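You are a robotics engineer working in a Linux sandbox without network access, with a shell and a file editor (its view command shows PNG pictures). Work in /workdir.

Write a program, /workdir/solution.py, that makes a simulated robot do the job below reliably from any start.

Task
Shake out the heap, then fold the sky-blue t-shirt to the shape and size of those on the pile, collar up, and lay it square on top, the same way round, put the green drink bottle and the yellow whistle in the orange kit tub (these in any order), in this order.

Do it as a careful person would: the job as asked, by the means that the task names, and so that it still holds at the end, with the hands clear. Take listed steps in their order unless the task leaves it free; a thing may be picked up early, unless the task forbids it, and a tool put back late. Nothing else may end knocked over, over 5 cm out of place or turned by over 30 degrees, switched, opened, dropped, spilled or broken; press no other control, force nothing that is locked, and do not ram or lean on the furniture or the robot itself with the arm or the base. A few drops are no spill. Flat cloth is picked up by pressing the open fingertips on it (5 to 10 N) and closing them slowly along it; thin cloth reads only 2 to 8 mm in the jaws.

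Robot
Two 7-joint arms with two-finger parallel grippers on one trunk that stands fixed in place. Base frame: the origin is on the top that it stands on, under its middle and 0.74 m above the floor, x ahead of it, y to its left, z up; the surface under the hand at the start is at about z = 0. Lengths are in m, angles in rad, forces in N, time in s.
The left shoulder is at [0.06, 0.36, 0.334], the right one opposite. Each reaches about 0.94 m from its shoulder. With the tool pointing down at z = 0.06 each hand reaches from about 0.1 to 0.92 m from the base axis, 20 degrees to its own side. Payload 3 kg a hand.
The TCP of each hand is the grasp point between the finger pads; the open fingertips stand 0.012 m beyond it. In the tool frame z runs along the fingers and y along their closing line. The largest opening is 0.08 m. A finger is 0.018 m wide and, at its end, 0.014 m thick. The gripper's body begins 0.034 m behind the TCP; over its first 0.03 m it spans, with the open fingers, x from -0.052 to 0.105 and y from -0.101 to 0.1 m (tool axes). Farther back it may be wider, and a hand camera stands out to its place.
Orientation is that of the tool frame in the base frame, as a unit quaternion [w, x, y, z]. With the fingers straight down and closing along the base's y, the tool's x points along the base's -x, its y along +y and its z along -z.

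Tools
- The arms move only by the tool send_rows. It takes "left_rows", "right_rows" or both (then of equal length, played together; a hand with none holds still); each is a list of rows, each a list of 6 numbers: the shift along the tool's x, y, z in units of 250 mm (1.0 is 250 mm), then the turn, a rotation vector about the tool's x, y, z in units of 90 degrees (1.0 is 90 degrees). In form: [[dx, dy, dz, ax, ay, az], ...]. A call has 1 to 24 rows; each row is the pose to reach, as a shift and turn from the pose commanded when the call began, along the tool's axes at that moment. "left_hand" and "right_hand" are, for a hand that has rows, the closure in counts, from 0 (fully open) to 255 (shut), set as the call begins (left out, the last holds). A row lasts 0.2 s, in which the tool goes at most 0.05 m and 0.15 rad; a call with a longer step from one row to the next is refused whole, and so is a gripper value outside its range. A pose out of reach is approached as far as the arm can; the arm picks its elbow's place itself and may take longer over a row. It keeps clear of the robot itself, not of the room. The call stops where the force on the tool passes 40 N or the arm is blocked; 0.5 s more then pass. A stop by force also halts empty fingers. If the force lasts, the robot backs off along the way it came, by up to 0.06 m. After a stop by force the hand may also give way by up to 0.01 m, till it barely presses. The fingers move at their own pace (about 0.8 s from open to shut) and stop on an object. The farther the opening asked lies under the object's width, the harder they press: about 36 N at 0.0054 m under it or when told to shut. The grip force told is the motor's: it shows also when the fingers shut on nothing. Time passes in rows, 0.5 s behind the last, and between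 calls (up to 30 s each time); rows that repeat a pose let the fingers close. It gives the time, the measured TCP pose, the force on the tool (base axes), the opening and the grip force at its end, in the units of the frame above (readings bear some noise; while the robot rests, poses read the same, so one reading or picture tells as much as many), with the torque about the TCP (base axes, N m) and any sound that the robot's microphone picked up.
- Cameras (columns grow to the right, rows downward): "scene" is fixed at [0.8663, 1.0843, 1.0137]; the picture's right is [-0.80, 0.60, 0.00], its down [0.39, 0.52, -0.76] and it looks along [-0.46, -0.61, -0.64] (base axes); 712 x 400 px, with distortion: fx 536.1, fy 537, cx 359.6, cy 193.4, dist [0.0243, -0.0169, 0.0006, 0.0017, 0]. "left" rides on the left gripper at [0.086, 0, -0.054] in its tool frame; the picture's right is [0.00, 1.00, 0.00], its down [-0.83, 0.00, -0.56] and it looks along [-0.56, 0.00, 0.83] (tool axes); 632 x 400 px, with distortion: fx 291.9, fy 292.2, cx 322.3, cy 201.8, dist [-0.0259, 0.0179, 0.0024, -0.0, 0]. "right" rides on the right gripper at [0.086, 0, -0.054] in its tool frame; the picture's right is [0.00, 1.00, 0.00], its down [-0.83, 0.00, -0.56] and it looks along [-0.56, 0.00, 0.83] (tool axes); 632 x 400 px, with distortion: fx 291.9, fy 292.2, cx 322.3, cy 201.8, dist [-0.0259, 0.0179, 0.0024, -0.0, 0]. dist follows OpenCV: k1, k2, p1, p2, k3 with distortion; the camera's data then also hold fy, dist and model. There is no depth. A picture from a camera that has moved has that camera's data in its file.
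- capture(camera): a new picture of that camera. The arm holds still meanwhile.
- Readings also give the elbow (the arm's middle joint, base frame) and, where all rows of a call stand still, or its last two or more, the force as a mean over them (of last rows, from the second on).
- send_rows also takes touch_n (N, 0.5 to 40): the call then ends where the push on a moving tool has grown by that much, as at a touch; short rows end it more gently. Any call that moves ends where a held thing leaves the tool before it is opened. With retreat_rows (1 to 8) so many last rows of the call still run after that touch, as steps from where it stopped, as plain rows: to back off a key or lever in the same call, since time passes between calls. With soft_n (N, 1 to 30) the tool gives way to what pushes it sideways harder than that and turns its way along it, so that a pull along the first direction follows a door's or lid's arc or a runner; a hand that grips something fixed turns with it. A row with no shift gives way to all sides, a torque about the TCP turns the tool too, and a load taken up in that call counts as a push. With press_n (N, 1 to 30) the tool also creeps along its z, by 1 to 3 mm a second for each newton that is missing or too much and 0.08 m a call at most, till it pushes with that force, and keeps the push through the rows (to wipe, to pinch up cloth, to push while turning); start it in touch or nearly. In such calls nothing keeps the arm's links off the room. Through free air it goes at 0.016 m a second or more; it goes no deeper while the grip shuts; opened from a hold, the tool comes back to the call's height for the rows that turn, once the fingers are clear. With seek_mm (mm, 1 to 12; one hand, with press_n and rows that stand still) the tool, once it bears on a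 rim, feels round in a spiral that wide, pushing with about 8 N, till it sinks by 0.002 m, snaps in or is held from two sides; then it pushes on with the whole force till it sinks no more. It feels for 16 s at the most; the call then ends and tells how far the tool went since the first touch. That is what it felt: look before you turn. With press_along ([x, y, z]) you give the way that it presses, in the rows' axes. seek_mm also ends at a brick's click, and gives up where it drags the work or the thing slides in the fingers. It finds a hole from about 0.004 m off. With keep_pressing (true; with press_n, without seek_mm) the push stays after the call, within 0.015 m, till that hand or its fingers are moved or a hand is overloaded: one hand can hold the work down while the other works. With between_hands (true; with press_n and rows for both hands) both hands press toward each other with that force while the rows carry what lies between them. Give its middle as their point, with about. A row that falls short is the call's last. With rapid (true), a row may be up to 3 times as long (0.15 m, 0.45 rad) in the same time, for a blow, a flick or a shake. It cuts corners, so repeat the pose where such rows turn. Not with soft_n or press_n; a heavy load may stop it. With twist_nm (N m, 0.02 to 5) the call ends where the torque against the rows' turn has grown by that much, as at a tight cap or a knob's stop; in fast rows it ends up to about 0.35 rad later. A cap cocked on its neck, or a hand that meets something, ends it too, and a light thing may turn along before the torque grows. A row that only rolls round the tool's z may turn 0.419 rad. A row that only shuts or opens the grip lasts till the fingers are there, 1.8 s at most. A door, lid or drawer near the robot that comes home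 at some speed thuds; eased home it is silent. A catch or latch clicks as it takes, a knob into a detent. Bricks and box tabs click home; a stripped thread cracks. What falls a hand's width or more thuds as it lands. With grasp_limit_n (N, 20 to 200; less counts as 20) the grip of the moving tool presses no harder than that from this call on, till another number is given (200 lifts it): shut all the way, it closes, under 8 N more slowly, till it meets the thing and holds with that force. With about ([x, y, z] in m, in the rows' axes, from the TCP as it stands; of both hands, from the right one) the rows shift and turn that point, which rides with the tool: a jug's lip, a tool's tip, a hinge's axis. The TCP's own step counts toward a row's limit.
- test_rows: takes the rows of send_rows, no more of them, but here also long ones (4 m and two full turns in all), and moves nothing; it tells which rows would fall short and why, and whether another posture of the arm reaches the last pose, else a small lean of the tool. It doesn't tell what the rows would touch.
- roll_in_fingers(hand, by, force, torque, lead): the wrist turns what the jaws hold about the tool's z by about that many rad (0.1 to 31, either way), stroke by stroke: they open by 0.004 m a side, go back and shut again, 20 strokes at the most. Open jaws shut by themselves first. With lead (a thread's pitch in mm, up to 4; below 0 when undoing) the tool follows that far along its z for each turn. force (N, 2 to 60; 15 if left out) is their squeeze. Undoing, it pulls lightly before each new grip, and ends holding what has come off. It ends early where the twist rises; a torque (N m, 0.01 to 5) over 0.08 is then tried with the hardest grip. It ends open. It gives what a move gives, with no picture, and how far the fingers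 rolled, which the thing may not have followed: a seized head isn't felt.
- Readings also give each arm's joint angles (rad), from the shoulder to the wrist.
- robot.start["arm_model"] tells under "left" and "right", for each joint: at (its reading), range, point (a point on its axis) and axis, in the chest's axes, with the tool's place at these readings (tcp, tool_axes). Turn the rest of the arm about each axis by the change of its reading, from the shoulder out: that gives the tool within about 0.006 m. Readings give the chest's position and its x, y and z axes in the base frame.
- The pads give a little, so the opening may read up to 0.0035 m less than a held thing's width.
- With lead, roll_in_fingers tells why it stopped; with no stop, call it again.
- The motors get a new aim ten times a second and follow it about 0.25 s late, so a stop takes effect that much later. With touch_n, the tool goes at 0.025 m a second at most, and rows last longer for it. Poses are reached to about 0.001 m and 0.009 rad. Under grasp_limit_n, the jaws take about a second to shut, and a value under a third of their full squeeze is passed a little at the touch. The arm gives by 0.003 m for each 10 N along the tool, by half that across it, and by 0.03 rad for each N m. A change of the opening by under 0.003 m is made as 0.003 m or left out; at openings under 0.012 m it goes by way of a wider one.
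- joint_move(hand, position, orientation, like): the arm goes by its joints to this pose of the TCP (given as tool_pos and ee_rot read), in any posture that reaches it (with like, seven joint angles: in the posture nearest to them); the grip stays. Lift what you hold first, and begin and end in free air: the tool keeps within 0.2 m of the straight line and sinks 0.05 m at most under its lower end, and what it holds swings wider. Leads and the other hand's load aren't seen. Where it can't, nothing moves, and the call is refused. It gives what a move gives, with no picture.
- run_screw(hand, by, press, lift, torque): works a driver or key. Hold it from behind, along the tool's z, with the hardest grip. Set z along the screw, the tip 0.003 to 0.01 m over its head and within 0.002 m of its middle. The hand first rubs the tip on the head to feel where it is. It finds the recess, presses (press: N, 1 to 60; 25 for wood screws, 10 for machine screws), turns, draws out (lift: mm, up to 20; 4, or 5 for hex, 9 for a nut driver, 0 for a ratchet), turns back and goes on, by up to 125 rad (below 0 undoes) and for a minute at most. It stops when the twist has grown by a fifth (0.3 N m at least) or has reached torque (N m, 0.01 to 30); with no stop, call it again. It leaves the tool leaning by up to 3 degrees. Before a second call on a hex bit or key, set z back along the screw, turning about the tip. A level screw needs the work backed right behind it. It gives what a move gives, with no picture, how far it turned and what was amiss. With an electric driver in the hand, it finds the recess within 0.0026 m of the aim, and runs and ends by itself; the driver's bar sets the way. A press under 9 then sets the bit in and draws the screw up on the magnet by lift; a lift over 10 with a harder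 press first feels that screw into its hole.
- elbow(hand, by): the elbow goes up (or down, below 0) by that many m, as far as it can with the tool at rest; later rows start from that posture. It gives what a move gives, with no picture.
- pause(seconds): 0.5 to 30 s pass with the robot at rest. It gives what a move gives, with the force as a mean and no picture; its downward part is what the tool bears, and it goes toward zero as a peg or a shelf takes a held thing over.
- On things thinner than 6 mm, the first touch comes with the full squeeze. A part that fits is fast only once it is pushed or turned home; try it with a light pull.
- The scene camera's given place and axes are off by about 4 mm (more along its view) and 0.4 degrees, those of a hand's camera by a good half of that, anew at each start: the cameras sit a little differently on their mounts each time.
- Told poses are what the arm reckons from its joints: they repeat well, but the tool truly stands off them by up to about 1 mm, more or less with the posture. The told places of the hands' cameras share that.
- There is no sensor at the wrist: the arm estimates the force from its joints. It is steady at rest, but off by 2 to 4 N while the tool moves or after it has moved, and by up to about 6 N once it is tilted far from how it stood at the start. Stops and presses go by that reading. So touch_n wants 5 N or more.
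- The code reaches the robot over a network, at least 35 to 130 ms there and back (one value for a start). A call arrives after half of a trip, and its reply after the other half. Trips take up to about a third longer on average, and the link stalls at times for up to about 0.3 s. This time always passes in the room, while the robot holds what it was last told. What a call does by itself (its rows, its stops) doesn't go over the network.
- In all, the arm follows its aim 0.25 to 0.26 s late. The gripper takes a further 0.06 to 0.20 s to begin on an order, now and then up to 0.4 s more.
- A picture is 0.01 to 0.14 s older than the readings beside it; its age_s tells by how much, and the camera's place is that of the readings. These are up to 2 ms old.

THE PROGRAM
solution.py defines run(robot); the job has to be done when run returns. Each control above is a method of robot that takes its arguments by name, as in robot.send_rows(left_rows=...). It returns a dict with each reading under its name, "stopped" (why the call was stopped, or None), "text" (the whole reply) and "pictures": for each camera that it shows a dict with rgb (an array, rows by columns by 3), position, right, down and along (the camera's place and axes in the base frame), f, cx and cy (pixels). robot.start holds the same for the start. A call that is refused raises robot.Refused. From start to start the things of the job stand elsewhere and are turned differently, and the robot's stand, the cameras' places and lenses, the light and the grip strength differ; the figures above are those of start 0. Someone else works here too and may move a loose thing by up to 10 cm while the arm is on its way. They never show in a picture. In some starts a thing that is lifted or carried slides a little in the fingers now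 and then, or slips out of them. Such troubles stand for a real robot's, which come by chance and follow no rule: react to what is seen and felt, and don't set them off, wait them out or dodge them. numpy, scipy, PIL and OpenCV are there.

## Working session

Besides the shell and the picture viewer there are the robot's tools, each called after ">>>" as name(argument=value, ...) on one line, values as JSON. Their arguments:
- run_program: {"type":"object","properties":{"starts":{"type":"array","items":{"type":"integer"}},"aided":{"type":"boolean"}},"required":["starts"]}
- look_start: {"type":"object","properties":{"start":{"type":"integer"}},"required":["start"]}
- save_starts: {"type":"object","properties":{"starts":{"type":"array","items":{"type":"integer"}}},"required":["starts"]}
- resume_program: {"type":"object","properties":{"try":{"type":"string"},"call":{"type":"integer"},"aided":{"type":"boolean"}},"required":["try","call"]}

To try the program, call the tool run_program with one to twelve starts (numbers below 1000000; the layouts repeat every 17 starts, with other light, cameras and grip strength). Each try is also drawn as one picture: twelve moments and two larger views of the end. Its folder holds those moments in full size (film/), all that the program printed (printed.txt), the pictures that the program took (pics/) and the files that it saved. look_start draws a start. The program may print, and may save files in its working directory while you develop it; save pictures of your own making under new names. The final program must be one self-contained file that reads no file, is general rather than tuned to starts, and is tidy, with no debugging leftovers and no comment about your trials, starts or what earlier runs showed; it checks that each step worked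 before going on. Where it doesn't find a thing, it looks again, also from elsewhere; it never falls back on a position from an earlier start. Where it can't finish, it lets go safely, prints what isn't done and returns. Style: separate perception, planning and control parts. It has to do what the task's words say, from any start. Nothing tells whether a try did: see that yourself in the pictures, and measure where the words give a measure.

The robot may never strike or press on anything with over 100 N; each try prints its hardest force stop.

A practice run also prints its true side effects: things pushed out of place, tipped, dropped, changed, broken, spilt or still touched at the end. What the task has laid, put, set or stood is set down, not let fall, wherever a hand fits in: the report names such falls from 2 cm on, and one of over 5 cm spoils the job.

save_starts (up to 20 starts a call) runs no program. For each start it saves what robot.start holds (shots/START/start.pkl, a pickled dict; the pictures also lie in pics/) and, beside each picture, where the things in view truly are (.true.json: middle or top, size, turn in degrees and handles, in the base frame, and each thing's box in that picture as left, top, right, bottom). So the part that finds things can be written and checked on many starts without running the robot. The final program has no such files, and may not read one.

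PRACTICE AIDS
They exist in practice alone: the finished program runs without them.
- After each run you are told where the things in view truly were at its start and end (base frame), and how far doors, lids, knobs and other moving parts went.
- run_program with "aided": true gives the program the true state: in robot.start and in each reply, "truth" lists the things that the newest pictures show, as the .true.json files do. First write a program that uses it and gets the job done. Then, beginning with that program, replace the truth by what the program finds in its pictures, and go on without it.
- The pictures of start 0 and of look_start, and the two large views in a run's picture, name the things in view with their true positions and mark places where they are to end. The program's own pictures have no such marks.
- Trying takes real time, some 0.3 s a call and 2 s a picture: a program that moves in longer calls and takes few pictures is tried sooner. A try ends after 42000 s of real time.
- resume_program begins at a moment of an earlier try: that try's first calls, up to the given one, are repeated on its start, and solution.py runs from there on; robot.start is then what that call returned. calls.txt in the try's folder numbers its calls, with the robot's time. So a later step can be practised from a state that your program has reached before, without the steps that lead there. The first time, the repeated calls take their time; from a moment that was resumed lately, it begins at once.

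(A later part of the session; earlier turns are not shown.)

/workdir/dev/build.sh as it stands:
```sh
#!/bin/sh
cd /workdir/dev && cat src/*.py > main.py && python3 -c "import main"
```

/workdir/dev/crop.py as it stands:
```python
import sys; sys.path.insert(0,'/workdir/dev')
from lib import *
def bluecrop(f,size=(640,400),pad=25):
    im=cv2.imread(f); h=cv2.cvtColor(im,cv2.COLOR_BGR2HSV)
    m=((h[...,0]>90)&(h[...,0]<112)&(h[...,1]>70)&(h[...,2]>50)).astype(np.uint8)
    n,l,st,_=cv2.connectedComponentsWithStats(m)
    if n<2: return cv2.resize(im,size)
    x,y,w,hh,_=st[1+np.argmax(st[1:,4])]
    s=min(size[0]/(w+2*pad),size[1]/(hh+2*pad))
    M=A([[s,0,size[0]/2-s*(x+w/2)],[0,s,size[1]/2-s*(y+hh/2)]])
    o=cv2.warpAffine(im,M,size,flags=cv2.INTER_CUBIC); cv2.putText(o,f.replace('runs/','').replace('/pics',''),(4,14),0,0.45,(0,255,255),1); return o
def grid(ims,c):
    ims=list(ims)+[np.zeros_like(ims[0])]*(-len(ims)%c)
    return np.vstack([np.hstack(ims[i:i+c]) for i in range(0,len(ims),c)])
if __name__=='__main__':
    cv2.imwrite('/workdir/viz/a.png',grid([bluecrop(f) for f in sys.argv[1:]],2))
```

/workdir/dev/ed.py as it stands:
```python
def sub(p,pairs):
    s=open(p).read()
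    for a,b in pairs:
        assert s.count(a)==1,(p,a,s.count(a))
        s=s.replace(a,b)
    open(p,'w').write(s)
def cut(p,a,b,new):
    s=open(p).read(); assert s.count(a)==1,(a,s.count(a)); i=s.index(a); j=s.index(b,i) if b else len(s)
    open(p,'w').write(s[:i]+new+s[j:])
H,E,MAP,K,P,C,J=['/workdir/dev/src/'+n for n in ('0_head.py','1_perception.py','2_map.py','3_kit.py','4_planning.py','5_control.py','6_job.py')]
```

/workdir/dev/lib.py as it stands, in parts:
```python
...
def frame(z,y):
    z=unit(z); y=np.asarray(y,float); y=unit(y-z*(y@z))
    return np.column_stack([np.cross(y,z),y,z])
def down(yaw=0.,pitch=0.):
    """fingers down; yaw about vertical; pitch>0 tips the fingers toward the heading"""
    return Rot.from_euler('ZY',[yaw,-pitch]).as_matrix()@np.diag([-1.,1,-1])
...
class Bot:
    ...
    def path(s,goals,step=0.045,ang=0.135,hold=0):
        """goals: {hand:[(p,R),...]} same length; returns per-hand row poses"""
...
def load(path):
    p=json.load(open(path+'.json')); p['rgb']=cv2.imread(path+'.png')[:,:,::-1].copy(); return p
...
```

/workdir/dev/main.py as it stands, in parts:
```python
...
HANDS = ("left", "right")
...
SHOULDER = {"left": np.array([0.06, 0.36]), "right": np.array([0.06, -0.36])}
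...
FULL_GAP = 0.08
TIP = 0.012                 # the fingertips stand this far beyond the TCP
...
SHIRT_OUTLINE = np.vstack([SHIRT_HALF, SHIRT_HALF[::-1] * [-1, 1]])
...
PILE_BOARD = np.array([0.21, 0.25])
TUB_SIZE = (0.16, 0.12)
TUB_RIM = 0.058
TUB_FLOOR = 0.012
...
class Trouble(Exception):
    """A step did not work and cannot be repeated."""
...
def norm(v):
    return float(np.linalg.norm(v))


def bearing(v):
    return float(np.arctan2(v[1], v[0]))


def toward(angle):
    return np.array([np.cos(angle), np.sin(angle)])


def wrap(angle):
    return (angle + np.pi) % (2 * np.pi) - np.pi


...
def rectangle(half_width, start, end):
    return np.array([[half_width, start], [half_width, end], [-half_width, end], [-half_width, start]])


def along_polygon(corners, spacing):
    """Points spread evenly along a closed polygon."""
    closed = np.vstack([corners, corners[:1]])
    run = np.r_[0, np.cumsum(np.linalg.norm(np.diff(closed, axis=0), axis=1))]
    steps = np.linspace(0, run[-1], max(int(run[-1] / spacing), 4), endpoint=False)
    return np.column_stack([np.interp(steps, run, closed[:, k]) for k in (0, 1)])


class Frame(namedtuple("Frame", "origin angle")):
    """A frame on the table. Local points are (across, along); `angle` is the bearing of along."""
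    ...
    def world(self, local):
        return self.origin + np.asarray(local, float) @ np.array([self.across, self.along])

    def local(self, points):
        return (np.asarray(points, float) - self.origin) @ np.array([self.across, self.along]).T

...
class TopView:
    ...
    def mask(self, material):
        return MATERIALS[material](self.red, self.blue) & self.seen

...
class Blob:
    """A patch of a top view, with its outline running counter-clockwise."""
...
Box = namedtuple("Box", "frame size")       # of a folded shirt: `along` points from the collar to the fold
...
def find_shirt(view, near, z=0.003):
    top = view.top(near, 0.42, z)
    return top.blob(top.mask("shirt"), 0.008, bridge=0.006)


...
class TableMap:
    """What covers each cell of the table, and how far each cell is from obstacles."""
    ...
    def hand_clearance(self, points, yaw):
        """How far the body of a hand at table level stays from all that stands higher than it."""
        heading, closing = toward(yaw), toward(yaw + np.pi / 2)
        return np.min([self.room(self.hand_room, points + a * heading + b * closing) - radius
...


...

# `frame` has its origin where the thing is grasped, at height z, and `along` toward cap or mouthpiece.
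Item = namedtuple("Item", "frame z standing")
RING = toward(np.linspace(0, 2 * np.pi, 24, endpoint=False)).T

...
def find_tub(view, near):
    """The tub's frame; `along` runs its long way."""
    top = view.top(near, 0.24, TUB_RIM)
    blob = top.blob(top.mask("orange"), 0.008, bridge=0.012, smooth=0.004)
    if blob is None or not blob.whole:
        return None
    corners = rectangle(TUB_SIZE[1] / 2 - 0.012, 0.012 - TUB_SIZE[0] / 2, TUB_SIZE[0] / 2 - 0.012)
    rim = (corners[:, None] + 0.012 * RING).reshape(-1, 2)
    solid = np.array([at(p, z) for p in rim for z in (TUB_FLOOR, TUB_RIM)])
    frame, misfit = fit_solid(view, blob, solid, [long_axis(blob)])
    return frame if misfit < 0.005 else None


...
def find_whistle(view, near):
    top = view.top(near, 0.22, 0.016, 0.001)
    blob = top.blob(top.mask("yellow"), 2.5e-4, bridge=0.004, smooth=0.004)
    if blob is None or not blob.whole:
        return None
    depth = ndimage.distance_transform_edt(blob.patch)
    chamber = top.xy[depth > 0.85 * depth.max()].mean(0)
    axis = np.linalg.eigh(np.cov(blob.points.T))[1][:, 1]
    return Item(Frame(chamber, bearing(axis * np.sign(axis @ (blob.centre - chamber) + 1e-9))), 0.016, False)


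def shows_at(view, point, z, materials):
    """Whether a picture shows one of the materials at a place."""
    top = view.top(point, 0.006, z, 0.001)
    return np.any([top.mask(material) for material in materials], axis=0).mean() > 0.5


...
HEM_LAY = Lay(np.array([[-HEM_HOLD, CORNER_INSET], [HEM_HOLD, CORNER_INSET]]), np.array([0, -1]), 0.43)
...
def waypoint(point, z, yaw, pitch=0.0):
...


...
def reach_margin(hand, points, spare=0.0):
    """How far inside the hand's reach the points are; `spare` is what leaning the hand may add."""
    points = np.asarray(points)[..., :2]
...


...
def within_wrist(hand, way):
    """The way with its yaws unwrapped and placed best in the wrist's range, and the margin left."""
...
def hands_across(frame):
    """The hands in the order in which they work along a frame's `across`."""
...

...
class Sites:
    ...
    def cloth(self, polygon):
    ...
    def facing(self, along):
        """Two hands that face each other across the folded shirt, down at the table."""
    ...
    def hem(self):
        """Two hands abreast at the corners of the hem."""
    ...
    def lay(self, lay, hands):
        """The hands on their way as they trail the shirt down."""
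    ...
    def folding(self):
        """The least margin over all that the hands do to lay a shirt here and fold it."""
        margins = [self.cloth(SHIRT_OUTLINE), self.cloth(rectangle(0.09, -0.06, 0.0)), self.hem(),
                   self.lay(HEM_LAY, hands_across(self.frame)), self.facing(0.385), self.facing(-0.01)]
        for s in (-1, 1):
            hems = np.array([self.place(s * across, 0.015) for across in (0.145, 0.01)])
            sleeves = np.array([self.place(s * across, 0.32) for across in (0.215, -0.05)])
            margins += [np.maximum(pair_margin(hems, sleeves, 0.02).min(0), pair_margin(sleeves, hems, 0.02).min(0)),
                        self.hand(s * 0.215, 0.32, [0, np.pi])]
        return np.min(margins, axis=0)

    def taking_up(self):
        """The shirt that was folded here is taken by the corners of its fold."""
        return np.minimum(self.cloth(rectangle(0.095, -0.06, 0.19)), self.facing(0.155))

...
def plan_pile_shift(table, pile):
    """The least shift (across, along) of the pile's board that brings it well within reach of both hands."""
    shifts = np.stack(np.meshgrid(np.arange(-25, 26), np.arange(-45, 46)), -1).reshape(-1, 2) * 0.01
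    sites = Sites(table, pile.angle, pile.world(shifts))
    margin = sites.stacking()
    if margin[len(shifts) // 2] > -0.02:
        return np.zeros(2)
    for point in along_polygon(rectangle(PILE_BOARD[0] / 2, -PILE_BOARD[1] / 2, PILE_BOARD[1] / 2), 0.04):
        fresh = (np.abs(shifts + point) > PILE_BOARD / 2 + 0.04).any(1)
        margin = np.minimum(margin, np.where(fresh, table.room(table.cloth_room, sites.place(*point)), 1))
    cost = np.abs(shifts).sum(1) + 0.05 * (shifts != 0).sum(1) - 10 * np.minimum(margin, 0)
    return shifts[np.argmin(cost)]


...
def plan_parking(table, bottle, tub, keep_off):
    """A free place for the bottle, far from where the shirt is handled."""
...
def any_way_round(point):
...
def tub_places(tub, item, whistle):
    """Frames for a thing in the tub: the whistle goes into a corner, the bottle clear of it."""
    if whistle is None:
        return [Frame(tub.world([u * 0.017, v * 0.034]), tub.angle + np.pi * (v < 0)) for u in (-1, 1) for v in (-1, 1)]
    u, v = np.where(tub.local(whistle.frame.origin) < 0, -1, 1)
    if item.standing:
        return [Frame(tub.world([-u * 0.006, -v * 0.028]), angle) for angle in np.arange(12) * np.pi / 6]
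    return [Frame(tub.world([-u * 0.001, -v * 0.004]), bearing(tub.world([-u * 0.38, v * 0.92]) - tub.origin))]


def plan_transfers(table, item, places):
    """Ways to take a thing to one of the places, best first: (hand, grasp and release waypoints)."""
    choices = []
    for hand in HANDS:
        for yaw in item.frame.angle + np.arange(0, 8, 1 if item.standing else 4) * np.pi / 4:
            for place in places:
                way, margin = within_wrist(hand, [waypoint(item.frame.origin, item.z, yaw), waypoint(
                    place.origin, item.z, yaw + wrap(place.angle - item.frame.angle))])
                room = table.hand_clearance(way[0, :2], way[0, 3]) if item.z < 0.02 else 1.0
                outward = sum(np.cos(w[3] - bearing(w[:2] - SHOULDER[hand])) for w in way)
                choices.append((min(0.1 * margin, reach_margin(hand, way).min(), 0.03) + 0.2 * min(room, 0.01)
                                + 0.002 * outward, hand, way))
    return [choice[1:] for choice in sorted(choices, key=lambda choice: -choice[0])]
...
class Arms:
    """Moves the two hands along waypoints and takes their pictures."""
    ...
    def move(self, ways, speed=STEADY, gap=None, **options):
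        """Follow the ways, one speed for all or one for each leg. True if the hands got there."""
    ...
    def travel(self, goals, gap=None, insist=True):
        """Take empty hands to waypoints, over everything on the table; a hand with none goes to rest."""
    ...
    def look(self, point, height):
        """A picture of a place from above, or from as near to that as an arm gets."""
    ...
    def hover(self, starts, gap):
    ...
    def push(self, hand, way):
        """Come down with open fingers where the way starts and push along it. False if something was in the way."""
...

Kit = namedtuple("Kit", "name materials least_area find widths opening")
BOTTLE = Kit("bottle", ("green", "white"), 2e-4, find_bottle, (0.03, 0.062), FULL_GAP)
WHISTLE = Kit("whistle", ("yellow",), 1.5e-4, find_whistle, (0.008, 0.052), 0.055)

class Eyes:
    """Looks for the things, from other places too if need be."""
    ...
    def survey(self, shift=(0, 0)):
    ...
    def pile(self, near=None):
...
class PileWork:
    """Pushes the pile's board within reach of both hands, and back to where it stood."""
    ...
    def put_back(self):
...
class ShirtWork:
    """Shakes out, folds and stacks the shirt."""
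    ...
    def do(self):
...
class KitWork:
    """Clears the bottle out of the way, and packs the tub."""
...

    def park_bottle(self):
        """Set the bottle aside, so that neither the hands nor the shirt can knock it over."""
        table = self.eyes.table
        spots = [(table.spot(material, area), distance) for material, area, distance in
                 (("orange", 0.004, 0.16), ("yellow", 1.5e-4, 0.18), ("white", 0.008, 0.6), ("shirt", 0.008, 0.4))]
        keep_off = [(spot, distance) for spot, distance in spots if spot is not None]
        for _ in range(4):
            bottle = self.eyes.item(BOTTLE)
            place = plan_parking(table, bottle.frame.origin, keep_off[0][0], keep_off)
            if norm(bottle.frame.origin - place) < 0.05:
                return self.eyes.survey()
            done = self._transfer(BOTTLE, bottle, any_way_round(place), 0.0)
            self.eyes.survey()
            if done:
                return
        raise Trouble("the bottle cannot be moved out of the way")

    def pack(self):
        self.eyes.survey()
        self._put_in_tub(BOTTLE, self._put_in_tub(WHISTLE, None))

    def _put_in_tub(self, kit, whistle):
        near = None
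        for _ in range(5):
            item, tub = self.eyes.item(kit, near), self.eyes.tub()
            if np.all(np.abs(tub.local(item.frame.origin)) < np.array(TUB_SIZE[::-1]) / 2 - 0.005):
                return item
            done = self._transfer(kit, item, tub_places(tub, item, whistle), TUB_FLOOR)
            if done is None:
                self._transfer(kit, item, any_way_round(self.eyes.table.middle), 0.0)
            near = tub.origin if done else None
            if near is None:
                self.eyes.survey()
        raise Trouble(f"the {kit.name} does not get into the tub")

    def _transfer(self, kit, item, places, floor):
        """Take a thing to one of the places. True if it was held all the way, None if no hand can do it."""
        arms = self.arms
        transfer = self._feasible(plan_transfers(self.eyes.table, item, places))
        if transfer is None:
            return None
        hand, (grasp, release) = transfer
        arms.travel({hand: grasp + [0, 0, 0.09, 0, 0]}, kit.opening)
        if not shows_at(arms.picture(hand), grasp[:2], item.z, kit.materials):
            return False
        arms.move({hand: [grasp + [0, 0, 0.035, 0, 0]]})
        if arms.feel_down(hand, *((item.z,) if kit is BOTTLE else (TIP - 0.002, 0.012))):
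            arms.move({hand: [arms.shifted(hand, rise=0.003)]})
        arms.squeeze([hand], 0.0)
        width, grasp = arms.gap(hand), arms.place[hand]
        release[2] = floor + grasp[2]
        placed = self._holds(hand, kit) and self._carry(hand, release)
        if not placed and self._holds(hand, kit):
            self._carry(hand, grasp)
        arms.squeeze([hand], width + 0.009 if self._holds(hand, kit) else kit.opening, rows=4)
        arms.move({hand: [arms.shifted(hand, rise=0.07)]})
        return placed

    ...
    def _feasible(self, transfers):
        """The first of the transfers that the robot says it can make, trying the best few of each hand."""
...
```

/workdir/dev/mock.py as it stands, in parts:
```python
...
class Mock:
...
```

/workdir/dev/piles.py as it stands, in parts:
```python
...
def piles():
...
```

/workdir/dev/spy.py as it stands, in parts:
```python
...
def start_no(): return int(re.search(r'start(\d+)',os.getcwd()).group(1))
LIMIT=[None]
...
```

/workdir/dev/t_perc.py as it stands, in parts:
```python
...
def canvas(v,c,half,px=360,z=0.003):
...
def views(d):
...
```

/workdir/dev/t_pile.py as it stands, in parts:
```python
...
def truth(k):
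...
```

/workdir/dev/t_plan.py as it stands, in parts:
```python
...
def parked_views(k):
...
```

View /workdir/viz/a.png

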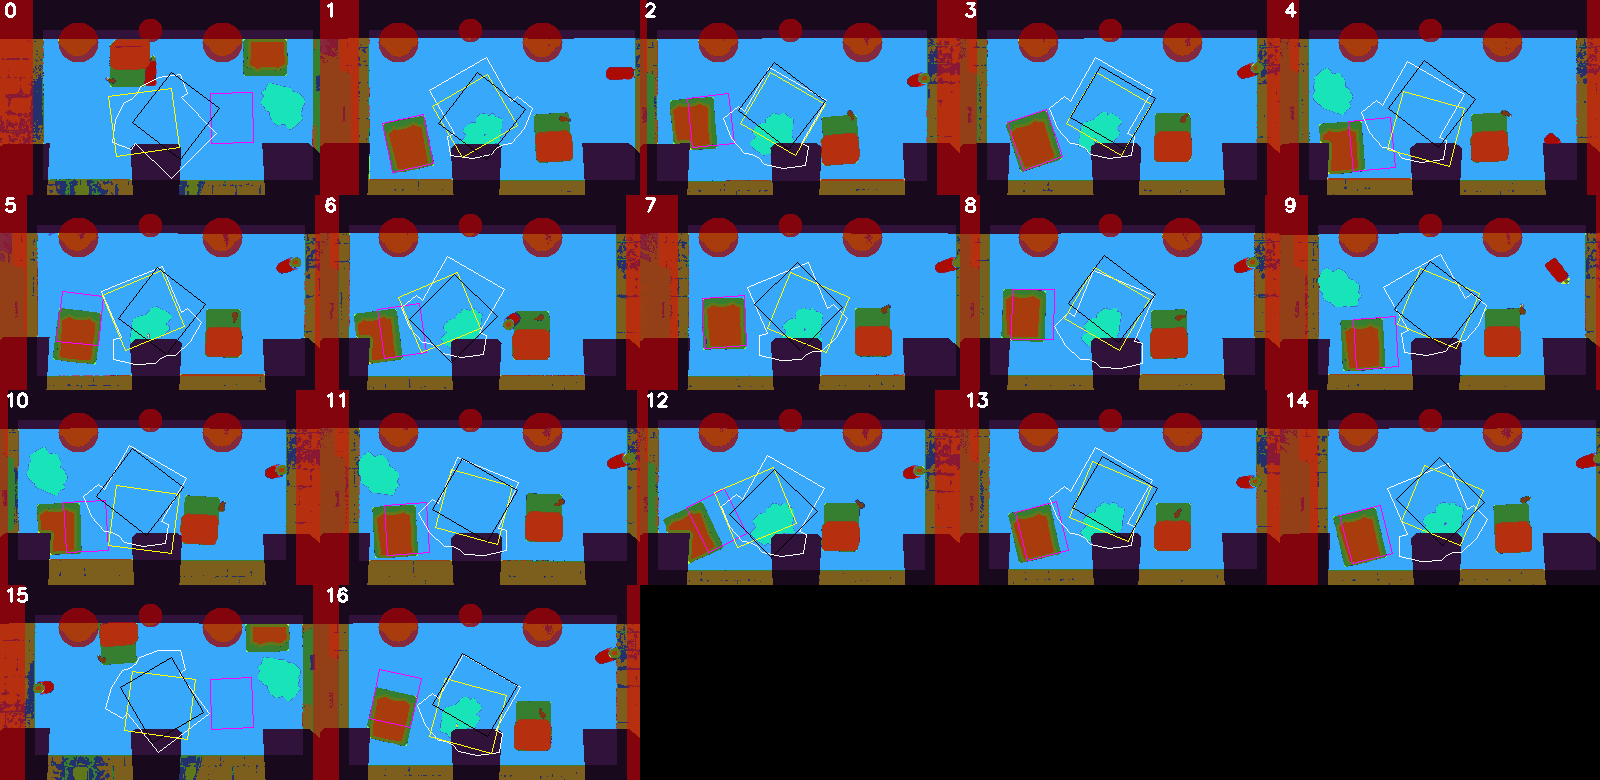

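```bash
cd /workdir; cat runs/009_start2/solution.py; cat dev/src/3_kit.py | head -0; grep -n "_transfer" runs/013_start6/log.txt | tail -12 | cut -c1-170; grep -n ">> item" runs/013_start6/log.txt runs/013_start15/log.txt | cut -c1-200; tail -22 runs/013_start15/log.txt | cut -c1-150
```

```text
import sys; sys.path.insert(0,'/workdir/dev')
from spy import *
import main as M
@logged
def run(robot):
    arms=M.Arms(robot); eyes=M.Eyes(arms); kit=M.KitWork(arms,eyes)
    for n in ('item','tub','pile'): tell(eyes,n)
    tell(M,'plan_parking'); tell(kit,'_feasible',lambda r:(r[0],r[1].round(3).tolist())); tell(kit,'_transfer'); tell(M,'shows_at')
    eyes.survey()
    try: kit.park_bottle()
    except M.Trouble as e: print('TROUBLE',e)
    try: eyes.pile(); eyes.shirt(None,0.45)
    except M.Trouble as e: print('TROUBLE',e)
    try: kit.pack()
    except M.Trouble as e: print('TROUBLE',e)
    arms.travel({hand: arms.rest_waypoint(hand) for hand in M.HANDS}, 0.08)
216:[141] pack/_put_in_tub/_transfer t=198.4 real=2205 L=[0.46  0.353 0.142] F=[0 0 0] g=0.055 q=0.3 -0.1 -0.3
229:[149] _transfer/_feasible/travel t=205.9 real=2241 L=[0.363 0.429 0.501] F=[ 0 -1 -1] g=0.08 q=-0.0 -0.8 -0.1
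232:[151] _put_in_tub/_transfer/travel t=208.0 real=2252 L=[0.456 0.354 0.105] F=[1 0 0] g=0.055 q=0.4 0.1 -0.4
234:[152] capture left pack/_put_in_tub/_transfer/picture
235:[153] pack/_put_in_tub/_transfer t=209.0 real=2258 L=[0.454 0.355 0.05 ] F=[ 0 -1  0] g=0.055 q=0.3 0.3 -0.2
237:[154] pack/_put_in_tub/_transfer/feel_down t=212.2 real=2270 L=[0.455 0.355 0.025] F=[ 0 -2  0] g=0.055 q=0.2 0.3 -0.1 STOP=stopped in row 13 (left hand): the force o
238:[155] pack/_put_in_tub/_transfer t=212.9 real=2273 L=[0.455 0.354 0.028] F=[ 1  0 -1] g=0.055 q=0.3 0.3 -0.2
240:[156] pack/_put_in_tub/_transfer/squeeze t=214.9 real=2283 L=[0.455 0.354 0.028] F=[ 1  0 -1] g=0.0225 q=0.3 0.3 -0.2
242:[157] pack/_put_in_tub/_transfer/_carry t=216.9 real=2294 L=[0.542 0.256 0.097] F=[-2  1 -1] g=0.0225 q=0.5 0.3 -0.2
244:[158] _put_in_tub/_transfer/_carry/feel_down t=220.6 real=2315 L=[0.543 0.256 0.032] F=[ 1 -2  0] g=0.0225 q=0.4 0.5 -0.2 STOP=stopped in row 16 (left hand): the forc
245:[159] pack/_put_in_tub/_transfer/squeeze t=221.8 real=2323 L=[0.542 0.256 0.032] F=[-1 -1 -1] g=0.0315 q=0.4 0.5 -0.2
247:[160] pack/_put_in_tub/_transfer t=222.8 real=2329 L=[0.542 0.256 0.102] F=[-1  1 -1] g=0.0315 q=0.4 0.3 -0.2
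runs/013_start6/log.txt:7:  >> item Item(frame=Frame(origin=array([0.458, 0.228]), angle=0.0), z=0.124, standing=True)
runs/013_start6/log.txt:23:  >> item Item(frame=Frame(origin=array([0.46 , 0.226]), angle=0.0), z=0.132, standing=True)
runs/013_start6/log.txt:120:  >> item Item(frame=Frame(origin=array([0.457, 0.353]), angle=-1.2904573347901103), z=0.016, standing=False)
runs/013_start6/log.txt:144:  >> item Item(frame=Frame(origin=array([0.457, 0.354]), angle=-1.3095044792978416), z=0.016, standing=False)
runs/013_start6/log.txt:171:  >> item Item(frame=Frame(origin=array([0.457, 0.354]), angle=-1.3014523693828761), z=0.016, standing=False)
runs/013_start6/log.txt:198:  >> item Item(frame=Frame(origin=array([0.457, 0.354]), angle=-1.3064463607648975), z=0.016, standing=False)
runs/013_start6/log.txt:225:  >> item Item(frame=Frame(origin=array([0.457, 0.354]), angle=-1.295513475496529), z=0.016, standing=False)
runs/013_start15/log.txt:7:  >> item Item(frame=Frame(origin=array([ 0.203, -0.11 ]), angle=0.0), z=0.132, standing=True)
runs/013_start15/log.txt:216:  >> item Item(frame=Frame(origin=array([ 0.226, -0.237]), angle=-2.149781274756), z=0.016, standing=False)
runs/013_start15/log.txt:237:  >> item Item(frame=Frame(origin=array([ 0.103, -0.136]), angle=1.668018287702981), z=0.016, standing=False)
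runs/013_start15/log.txt:242:  >> item Item(frame=Frame(origin=array([ 0.354, -0.51 ]), angle=0.0), z=0.124, standing=True)
  File "/workdir/dev/spy.py", line 36, in run
    try: f(Spy(robot)); msg='ok'
         ~^^^^^^^^^^^^
  File "solution.py", line 21, in run
    kit.pack()
    ~~~~~~~~^^
  File "/workdir/dev/main.py", line 1472, in pack
    self._put_in_tub(BOTTLE, self._put_in_tub(WHISTLE, None))
    ~~~~~~~~~~~~~~~~^^^^^^^^^^^^^^^^^^^^^^^^^^^^^^^^^^^^^^^^^
  File "/workdir/dev/main.py", line 1477, in _put_in_tub
    item, tub = self.eyes.item(kit, near), self.eyes.tub()
                ~~~~~~~~~~~~~~^^^^^^^^^^^
  File "/workdir/dev/spy.py", line 43, in g
    r=f(*a,**k); print('  >>',name,None if r is None else fmt(r)); return r
  File "/workdir/dev/main.py", line 1257, in item
    return self._search(kit.name, kit.materials[0], kit.least_area,
           ~~~~~~~~~~~~^^^^^^^^^^^^^^^^^^^^^^^^^^^^^^^^^^^^^^^^^^^^
                        lambda spot: kit.find(self.arms.look(spot, 0.42), spot), near)
                        ^^^^^^^^^^^^^^^^^^^^^^^^^^^^^^^^^^^^^^^^^^^^^^^^^^^^^^^^^^^^^^
  File "/workdir/dev/main.py", line 1248, in _search
    raise Trouble(f"the {name} cannot be found")
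main.Trouble: the bottle cannot be found
```

```bash
cd /workdir; sed -n 120,143p runs/013_start6/log.txt | grep -v "h0" | cut -c1-175; python3 - <<'EOF'
import sys; sys.path.insert(0,'/workdir/dev')
from t_perc import *
import pickle
ims=[]
V=views('/workdir/runs/013_start6'); 
for v in V:
    pass
names=[v.name[-9:] for v in V]
h=pickle.load(open('/workdir/runs/013_start6/truth.pkl','rb'))
for n,t in h:
    if n in (2,88,90,92,95,104,106,152): print(n,[(k[:8],v.get('centre'),v.get('yaw')) for k,v in t.items() if k in('yellow whistle','orange kit tub','green drink bottle')])
a=[v for v in V if abs(v.origin[2]-0.42)<0.01 and v.origin[1]>0.3][0]
ims.append(canvas(a,np.array([0.5,0.33]),0.14,400,0.03)[0])
V=views('/workdir/runs/013_start15')
L=[v for v in V if abs(v.origin[2]-0.42)<0.03]
for v in L[-5:-3]: ims.append(canvas(v,np.array([0.1,-0.16]),0.2,400,0.05)[0]); print(v.name,v.origin)
for v in V[-16:]: print(v.name[-9:],v.origin.round(2),end='; ')
cv2.imwrite('/workdir/viz/a.png',np.hstack(ims))
EOF
```

```text
  >> item Item(frame=Frame(origin=array([0.457, 0.353]), angle=-1.2904573347901103), z=0.016, standing=False)
[79] look/travel t=130.8 real=1933 L=[0.597 0.283 0.366] F=[1 1 0] g=0.0798 q=-0.2 0.2 0.4
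[80] capture left tub/look/picture
[81] _transfer/_feasible/travel t=133.0 real=1941 L=[0.36  0.429 0.501] F=[0 0 0] g=0.0798 q=-0.4 -0.8 0.1
[82] test_rows every row is in reach
[83] _put_in_tub/_transfer/travel t=135.0 real=1950 L=[0.457 0.354 0.106] F=[ 0 -2  0] g=0.0548 q=-0.0 0.1 0.0
[84] capture left pack/_put_in_tub/_transfer/picture
[85] pack/_put_in_tub/_transfer t=136.2 real=1956 L=[0.459 0.354 0.07 ] F=[ 0 -1  5] g=0.0545 q=-0.0 0.2 0.0 STOP=stopped in row 2 (left hand): the force on the tool passed it
[86] pack/_put_in_tub/_transfer/feel_down t=137.3 real=1962 L=[0.459 0.355 0.07 ] F=[ 0 -2  3] g=0.0548 q=-0.0 0.2 0.0 STOP=stopped in row 3 (left hand): the force on the tool
[87] pack/_put_in_tub/_transfer t=138.0 real=1966 L=[0.459 0.354 0.072] F=[ 0 -1  0] g=0.0548 q=-0.0 0.2 0.0
      ['stops so far: 1, the hardest at 52 N']
[88] pack/_put_in_tub/_transfer/squeeze t=140.0 real=1974 L=[0.459 0.354 0.072] F=[ 0 -1  0] g=0.0 q=-0.0 0.2 0.0
      ['stops so far: 1, the hardest at 52 N']
[89] pack/_put_in_tub/_transfer/squeeze t=141.7 real=1980 L=[0.459 0.354 0.072] F=[ 0 -1 -1] g=0.0555 q=-0.0 0.2 0.0
      ['stops so far: 1, the hardest at 52 N']
[90] pack/_put_in_tub/_transfer t=142.7 real=1984 L=[0.459 0.355 0.143] F=[0 0 1] g=0.0555 q=-0.0 -0.1 0.0
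      ['stops so far: 1, the hardest at 52 N']
[91] _put_in_tub/survey/travel t=144.8 real=1990 L=[0.39  0.362 0.535] F=[2 0 1] g=0.08 q=-0.2 -0.4 0.2 R=[ 0.386 -0.299  0.534] F=[ 0  0 -1] g=0.08 q=-0.6 -0.5 0.5
      ['stops so far: 1, the hardest at 52 N']
[92] capture left pack/_put_in_tub/survey/picture
[93] capture right pack/_put_in_tub/survey/picture
[94] look/travel t=146.5 real=1997 L=[0.491 0.352 0.337] F=[ 0 -1  1] g=0.08 q=-0.2 -0.1 0.2 R=[ 0.358 -0.429  0.499] F=[-3  1 -1] g=0.08 q=-0.6 -0.8 0.2
      ['stops so far: 1, the hardest at 52 N']
[95] capture left item/look/picture
2 [('green dr', [0.457, 0.23, 0.078], 70.0), ('yellow w', [0.454, 0.343, 0.018], -1.0), ('orange k', [0.577, 0.31, 0.033], 90.0)]
92 [('green dr', [0.213, 0.651, 0.07], 113.0), ('yellow w', [0.454, 0.343, 0.018], -1.0), ('orange k', [0.552, 0.288, 0.033], 90.0)]
95 [('green dr', [0.213, 0.651, 0.07], 113.0), ('yellow w', [0.454, 0.343, 0.018], -1.0), ('orange k', [0.552, 0.288, 0.033], 90.0)]
152 [('green dr', [0.213, 0.651, 0.07], 113.0), ('yellow w', [0.454, 0.343, 0.018], -1.0), ('orange k', [0.557, 0.29, 0.033], 92.0)]
/workdir/runs/013_start15/pics/170_right [ 0.3262 -0.512   0.4195]
/workdir/runs/013_start15/pics/172_right [ 0.2689 -0.1614  0.4483]
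170_right [ 0.33 -0.51  0.42]; 172_right [ 0.27 -0.16  0.45]; 179_right [ 0.29 -0.45  0.27]; 191_right [ 0.27 -0.17  0.42]; /193_left [0.29 0.41 0.62]; 194_right [ 0.29 -0.25  0.62]; 196_right [ 0.27 -0.16  0.42]; /198_left [0.37 0.31 0.62]; 199_right [ 0.37 -0.35  0.62]; /202_left [0.33 0.36 0.62]; 203_right [ 0.33 -0.3   0.62]; /205_left [0.29 0.41 0.62]; 206_right [ 0.29 -0.25  0.62]; 208_right [ 0.27 -0.16  0.42]; /210_left [0.37 0.31 0.62]; 211_right [ 0.37 -0.35  0.62]; 
```

View /workdir/viz/a.png

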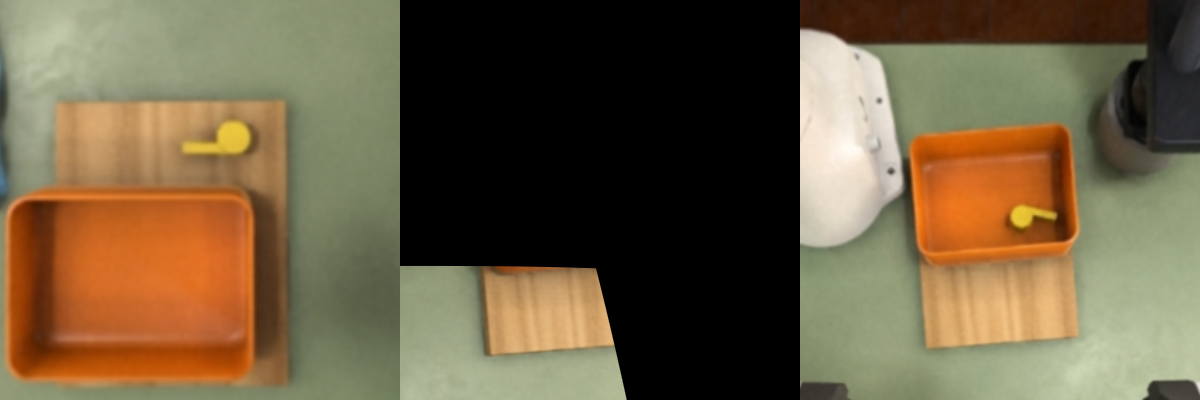

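```bash
cd /workdir; python3 - <<'EOF'
import sys; sys.path.insert(0,'/workdir/dev')
from t_perc import *
V=views('/workdir/runs/013_start15'); v=[v for v in V if '191' in v.name][0]
im,px=canvas(v,np.array([0.1,-0.16]),0.2,400,0.05)
top=v.top(np.array([0.092,-0.168]),0.24,0.05); green=top.mask('green')
close = ndimage.distance_transform_edt(~ndimage.binary_opening(green)) * top.cell < 0.06
blob = top.blob(green | (top.mask("white") & close), 0.002, bridge=0.008, smooth=0.005)
print(green.sum()*top.cell**2, blob and blob.area, blob and blob.whole)
im2=im.copy()
if blob: cv2.polylines(im2,[px(blob.outline)],True,(255,0,0),1)
cv2.imwrite('/workdir/viz/a.png',np.hstack([im,im2]))
EOF
```

```text
0.001647 0.00455175 True
```

View /workdir/viz/a.png

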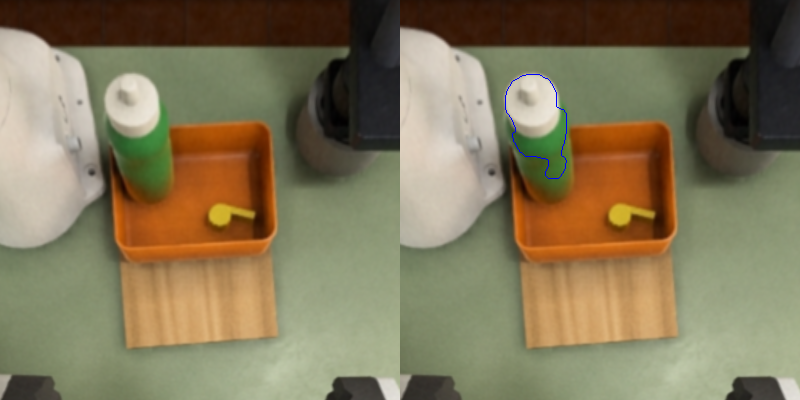

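```bash
cd /workdir/dev; python3 - <<'EOF'
from ed import *
sub(K,[('''def shows_at(view''','''def spot_in_tub(view, tub, z, materials):
    """Where a picture shows one of the materials inside the tub, at about that height; or None."""
    top = view.top(tub.origin, 0.11, z)
    inside = (np.abs(tub.local(top.xy)) < TUB_SIZE / 2 - 0.01).all(-1)
    shown = ndimage.binary_opening(inside & np.any([top.mask(material) for material in materials], axis=0), iterations=2)
    return top.xy[shown].mean(0) if shown.sum() * top.cell ** 2 > 2.5e-4 else None


def shows_at(view'''),
("rectangle(TUB_SIZE[1] / 2 - 0.012, 0.012 - TUB_SIZE[0] / 2, TUB_SIZE[0] / 2 - 0.012)","centred_rectangle(TUB_SIZE - 0.024)")])
sub(H,[("TUB_SIZE = (0.16, 0.12)","TUB_SIZE = np.array([0.12, 0.16])"),
('''def along_polygon(''','''def centred_rectangle(size):
    return rectangle(size[0] / 2, -size[1] / 2, size[1] / 2)


def along_polygon(''')])
sub(P,[("rectangle(PILE_BOARD[0] / 2, -PILE_BOARD[1] / 2, PILE_BOARD[1] / 2)","centred_rectangle(PILE_BOARD)"),
("cost = np.abs(shifts).sum(1) + 0.05","cost = np.abs(shifts) @ [1, 1.5] + 0.05"),
("self.cloth(SHIRT_OUTLINE), self.cloth(rectangle(0.09, -0.06, 0.0)), self.hem(),\n                   self.lay(HEM_LAY, hands_across(self.frame)), self.facing(0.385), self.facing(-0.01)]",
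 "self.cloth(SHIRT_OUTLINE), self.hem(), self.lay(HEM_LAY, hands_across(self.frame)),\n                   self.facing(0.385), self.facing(-0.01)]"),
("self.cloth(rectangle(0.095, -0.06, 0.19))","self.cloth(rectangle(0.095, -0.03, 0.19))"),
("np.where(tub.local(whistle.frame.origin) < 0, -1, 1)","np.where(tub.local(whistle) < 0, -1, 1)")])
cut(P,"def plan_transfers(",None,'''def finger_clearance(tub, grasp, opening):
    """How far the open fingers stay from the tub's wall as they come down."""
    fingers = grasp[:2] + np.array([[-1], [1]]) * (opening / 2 + 0.01) * toward(grasp[3] + np.pi / 2)
    return np.linalg.norm(np.maximum(np.abs(tub.local(fingers)) - TUB_SIZE / 2, 0), axis=1).min() - 0.017


def plan_transfers(table, tub, item, opening, places):
    """Ways to take a thing to one of the places, best first: (hand, grasp and release waypoints)."""
    low, choices = item.z < TUB_RIM, []
    for hand in HANDS:
        for turn in np.arange(0, 8, 1 if item.round else 4) * np.pi / 4:
            for place in places:
                way, margin = within_wrist(hand, [waypoint(item.frame.origin, item.z, item.frame.angle + turn), waypoint(
                    place.origin, item.z, item.frame.angle + turn + wrap(place.angle - item.frame.angle))])
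                merit = min(0.1 * margin, reach_margin(hand, way).min(), 0.03)
                merit += 0.002 * sum(np.cos(w[3] - bearing(w[:2] - SHOULDER[hand])) for w in way)
                if low:
                    merit += 0.2 * min(table.hand_clearance(way[0, :2], way[0, 3]), 0.01) - 0.025 * abs(np.sin(turn))
                    merit += 5 * min(finger_clearance(tub, way[0], opening), 0)
                choices.append((merit, hand, way))
    return [choice[1:] for choice in sorted(choices, key=lambda choice: -choice[0])]
''')
sub(P,[("    if item.standing:\n","    if item.round:\n")])
sub(K,[('''# `frame` has its origin where the thing is grasped, at height z, and `along` toward cap or mouthpiece.
Item = namedtuple("Item", "frame z standing")''','''# `frame` has its origin where the thing is grasped, at height z, and `along` toward cap or mouthpiece.
# `round` tells that it is round there, seen from above.
Item = namedtuple("Item", "frame z round")'''),("1e-9))), 0.016, False)","1e-9))), 0.016, True)")])
sub(J,[('''Kit = namedtuple("Kit", "name materials least_area find widths opening")
BOTTLE = Kit("bottle", ("green", "white"), 2e-4, find_bottle, (0.03, 0.062), FULL_GAP)
WHISTLE = Kit("whistle", ("yellow",), 1.5e-4, find_whistle, (0.008, 0.052), 0.055)''',
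'''Kit = namedtuple("Kit", "name materials least_area find widths opening z_in_tub")
BOTTLE = Kit("bottle", ("green", "white"), 2e-4, find_bottle, (0.03, 0.062), FULL_GAP, TUB_RIM)
WHISTLE = Kit("whistle", ("yellow",), 1.5e-4, find_whistle, (0.008, 0.052), 0.046, 0.025)''')])
cut(J,"    def park_bottle(self):","        if transfer is None:",'''    def park_bottle(self):
        """Set the bottle aside, so that neither the hands nor the shirt can knock it over."""
        table, tub = self.eyes.table, self.eyes.tub()
        spots = [(table.spot(material, area), distance) for material, area, distance in
                 (("yellow", 1.5e-4, 0.18), ("white", 0.008, 0.6), ("shirt", 0.008, 0.4))]
        keep_off = [(tub.origin, 0.16)] + [(spot, distance) for spot, distance in spots if spot is not None]
        for _ in range(4):
            bottle = self.eyes.item(BOTTLE)
            place = plan_parking(table, bottle.frame.origin, tub.origin, keep_off)
            done = norm(bottle.frame.origin - place) < 0.05 or self._transfer(BOTTLE, bottle, tub, any_way_round(place), 0.0)
            self.eyes.survey()
            if done:
                return
        raise Trouble("the bottle cannot be moved out of the way")

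    def pack(self):
        self._put_in_tub(BOTTLE, self._put_in_tub(WHISTLE, None))

    def _put_in_tub(self, kit, whistle):
        """Returns where in the tub the thing is."""
        for _ in range(5):
            self.eyes.survey()
            tub = self.eyes.tub()
            item = self.eyes.item(kit)
            if np.all(np.abs(tub.local(item.frame.origin)) < TUB_SIZE / 2 - 0.005):
                return item.frame.origin
            done = self._transfer(kit, item, tub, tub_places(tub, item, whistle), TUB_FLOOR)
            if done is None:
                self._transfer(kit, item, tub, any_way_round(self.eyes.table.middle), 0.0)
            spot = spot_in_tub(self.arms.look(tub.origin, 0.45), tub, kit.z_in_tub, kit.materials) if done else None
            if spot is not None:
                return spot
        raise Trouble(f"the {kit.name} does not get into the tub")

    def _transfer(self, kit, item, tub, places, floor):
        """Take a thing to one of the places. True if it was held all the way, None if no hand can do it."""
        arms = self.arms
        transfer = self._feasible(plan_transfers(self.eyes.table, tub, item, kit.opening, places))
''')
sub(J,[('''        arms.move({hand: [grasp + [0, 0, 0.035, 0, 0]]})
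''','''        arms.move({hand: [np.r_[grasp[:2], max(grasp[2] + 0.03, TUB_RIM + TIP + 0.006), grasp[3:]]]})
''')])
EOF
cat > stub.py <<'EOF'
"""Synthetic shirt pictures, so that the job's motions can be rehearsed without cloth."""
import numpy as np, cv2
def poly_blob(M,poly):
    class Top: pass
    t=Top(); t.cell=0.0015; t.corner=poly.mean(0)-0.42; n=560
    t.xy=t.corner+t.cell*np.moveaxis(np.indices((n,n)),0,-1); t.seen=np.ones((n,n),bool)
    m=np.zeros((n,n),np.uint8); cv2.fillPoly(m,[np.int32((poly-t.corner)/t.cell)[:,::-1]],1)
    return M.Blob(t,m>0)
def rehearse(M,eyes,real_shirt=None):
    """replaces eyes.shirt by a sequence of ideal states"""
    st={'poly':None,'print':False,'n':0}; real=real_shirt or eyes.shirt
    def shirt(near=None,height=0.66,z=0.003):
        if st['poly'] is None: return real(near,height,z)
        eyes.arms.look(near,height); return poly_blob(M,st['poly'])
    eyes.shirt=shirt
    lay0=M.plan_lay
    def plan_lay(table,points,turns,lay,hands,site,apart,end_z):
        print('  lay',lay.travel,'at',site.origin.round(2),round(np.degrees(site.angle)),flush=True)
        if lay is not M.HEM_LAY:
            h=np.array([[.1625,0],[.155,.25],[.24,.31]]); st['poly']=site.world(np.vstack([h,h[::-1]*[-1,1]])); st['print']=lay is M.SLEEVE_LAY
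            if lay is M.SLEEVE_LAY: apart=(apart[0],0.44)
        else: st['poly']=site.world(M.SHIRT_OUTLINE); st['print']=False
        return lay0(table,points,turns,lay,hands,site,apart,end_z)
    M.plan_lay=plan_lay
    M.shows_print=lambda s,h:st['print']
    drag=M.plan_heap_drag
    def plan_heap_drag(table,corners):
        hand,way=drag(table,corners); print('  drag',hand,way[0].round(2),way[-1].round(2),flush=True)
        F=M.Frame(way[-1,:2],M.bearing(way[-4,:2]-way[-1,:2])); st['poly']=F.world([[0,-0.03],[.1,.15],[.1,.25],[0,.42],[-.1,.25],[-.1,.15]])
        return hand,way
    M.plan_heap_drag=plan_heap_drag
    sf=M.plan_side_fold
    def plan_side_fold(table,frame,side,edges,crease):
        P=frame.local(st['poly']); P[:,0]=side*np.minimum(side*P[:,0],0.095); st['poly']=frame.world(P); return sf(table,frame,side,edges,crease)
    M.plan_side_fold=plan_side_fold
    cf=M.plan_cross_fold
    def plan_cross_fold(frame,edges,crease):
        st['poly']=frame.world(M.rectangle(0.095,crease-0.235,crease+0.008)); return cf(frame,edges,crease)
    M.plan_cross_fold=plan_cross_fold
    tw=M.plan_carry
    def plan_carry(table,package,edges,pile):
        st['poly']=pile.frame.world(M.rectangle(0.095,-.115,.115)); r=tw(table,package,edges,pile)
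        print('  carry',{h:(w[0].round(2).tolist(),w[-1].round(2).tolist()) for h,w in r.items()},flush=True); return r
    M.plan_carry=plan_carry
EOF
cat > t_job.py <<'EOF'
import sys,importlib,time,glob; sys.path.insert(0,'/workdir/dev')
import numpy as np
from mock import Mock
from t_plan import parked_views,piles
import main as M, stub
PL=piles()
for k in map(int,sys.argv[1:]):
    importlib.reload(M); t0=time.time(); R=Mock(k); V=parked_views(k)
    arms=M.Arms(R); arms.picture=lambda h:None; eyes=M.Eyes(arms); eyes.table=M.TableMap(V)
    box=[M.Box(M.Frame(*PL[k]),np.array([0.189,0.229]))]; eyes.pile=lambda near=None:box[0] if near is None else M.Box(M.Frame(near,PL[k][1]),box[0].size)
    def heap(near,h,z):
        s=eyes.table.spot('shirt',0.008); eyes.arms.look(s,h); return max([M.find_shirt(v,s) for v in V if M.find_shirt(v,s)],key=lambda b:b.area)
    print('start',k); stub.rehearse(M,eyes,heap)
    P=M.PileWork(arms,eyes); W=M.ShirtWork(arms,eyes,P)
    try: W.do(); print('  steps',P.steps); P.put_back()
    except M.Trouble as e: print('TROUBLE',e)
    print('  calls',R.n,'t %.0f'%R.t,'cpu %.0f'%(time.time()-t0),'bad',len(R.bad),[b for i,b in enumerate(R.bad) if i==0 or R.bad[i-1][0]!=b[0]])
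EOF
sh build.sh; (python3 t_job.py 0 2 > /tmp/a.txt 2>&1 & python3 t_job.py 4 16 > /tmp/b.txt 2>&1; wait); cat /tmp/a.txt /tmp/b.txt | cut -c1-420
```

```text
start 0
  drag left [ 0.29  0.6   0.01 -2.34  0.  ] [ 0.47 -0.2   0.03 -2.34  0.  ]
  lay [0 1] at [ 0.61 -0.01] -172
  lay [1 0] at [0.52 0.25] -128
  lay [ 0 -1] at [0.68 0.1 ] -150
  carry {'left': ([0.51, 0.09, 0.01, -1.05, 0.1], [0.34, 0.49, 0.08, -1.55, 0.3]), 'right': ([0.58, -0.04, 0.01, 2.09, 0.1], [0.35, 0.33, 0.08, 1.59, 0.3])}
  steps [array([-0.  , -0.33]), array([-0.16,  0.  ])]
  calls 78 t 201 cpu 7 bad 0 []
start 2
  lay [0 1] at [0.29 0.04] -30
  lay [1 0] at [0.26 0.05] -38
  lay [ 0 -1] at [0.27 0.04] -30
  carry {'left': ([0.44, 0.03, 0.01, -2.09, 0.1], [0.54, -0.31, 0.08, -1.47, 0.3]), 'right': ([0.36, -0.11, 0.01, 1.05, 0.1], [0.56, -0.47, 0.08, 1.68, 0.3])}
  steps [array([-0.08,  0.  ])]
  calls 61 t 148 cpu 5 bad 0 []
start 4
  drag right [ 0.39 -0.45  0.01  0.34  0.  ] [0.52 0.08 0.03 0.34 0.  ]
  drag left [ 0.52  0.08  0.01 -2.38  0.  ] [ 0.47 -0.04  0.03 -2.38  0.  ]
  drag right [ 0.47 -0.04  0.01  2.41  0.  ] [ 0.32 -0.2   0.03  2.41  0.  ]
  drag right [0.22 0.17 0.01 1.8  0.  ] [ 0.52 -0.16  0.03  1.8   0.  ]
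  lay [0 1] at [0.35 0.02] -15
  lay [1 0] at [0.25 0.1 ] -38
  lay [ 0 -1] at [0.24 0.03] -30
  carry {'left': ([0.41, 0.02, 0.01, -2.09, 0.1], [0.66, -0.2, 0.08, -1.47, 0.3]), 'right': ([0.33, -0.12, 0.01, 1.05, 0.1], [0.67, -0.36, 0.08, 1.68, 0.3])}
  steps [array([-0.15,  0.  ])]
  calls 88 t 204 cpu 8 bad 0 []
start 16
  lay [0 1] at [0.36 0.03] -15
  lay [1 0] at [0.27 0.1 ] -30
  lay [ 0 -1] at [0.28 0.11] -30
  carry {'left': ([0.45, 0.1, 0.01, -2.09, 0.1], [0.64, -0.23, 0.08, -1.78, 0.3]), 'right': ([0.37, -0.04, 0.01, 1.05, 0.1], [0.6, -0.38, 0.08, 1.36, 0.3])}
  steps [array([-0.11,  0.  ])]
  calls 61 t 147 cpu 5 bad 0 []
```

```bash
cd /workdir; cat > solution.py <<'EOF'
import sys; sys.path.insert(0,'/workdir/dev')
from spy import *
import main as M, stub
@logged
def run(robot):
    LIMIT[0]=1500
    arms=M.Arms(robot); eyes=M.Eyes(arms); kit=M.KitWork(arms,eyes)
    eyes.survey(); kit.park_bottle()
    P=M.PileWork(arms,eyes); W=M.ShirtWork(arms,eyes,P)
    stub.rehearse(M,eyes); move=arms.move; clip=[True]; push=arms.push
    def mv(ways,*a,**k):
        if clip[0]:
            ways={h:np.array(w,float) for h,w in ways.items()}
            for w in ways.values(): w[:,2]=np.maximum(w[:,2],0.09)
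            if 'touch_n' in k: k.pop('touch_n'); a=(0.2,)
        return move(ways,*a,**k)
    def ph(*a):
        clip[0]=False; r=push(*a); clip[0]=True; print('  pushed',r); return r
    def pinch(grips,gap,*a):
        arms.hover(grips,gap); arms.move({h:[w] for h,w in grips.items()}); return True
    arms.move=mv; arms.push=ph; arms.holds=lambda h:True; arms.pinch=pinch
    W.do(); P.put_back(); clip[0]=False; del arms.holds
    arms.travel({}, 0.08)
    if start_no() in (0,15,6): kit.pack(); arms.travel({}, 0.08)
EOF
```

```text
(no output)
```

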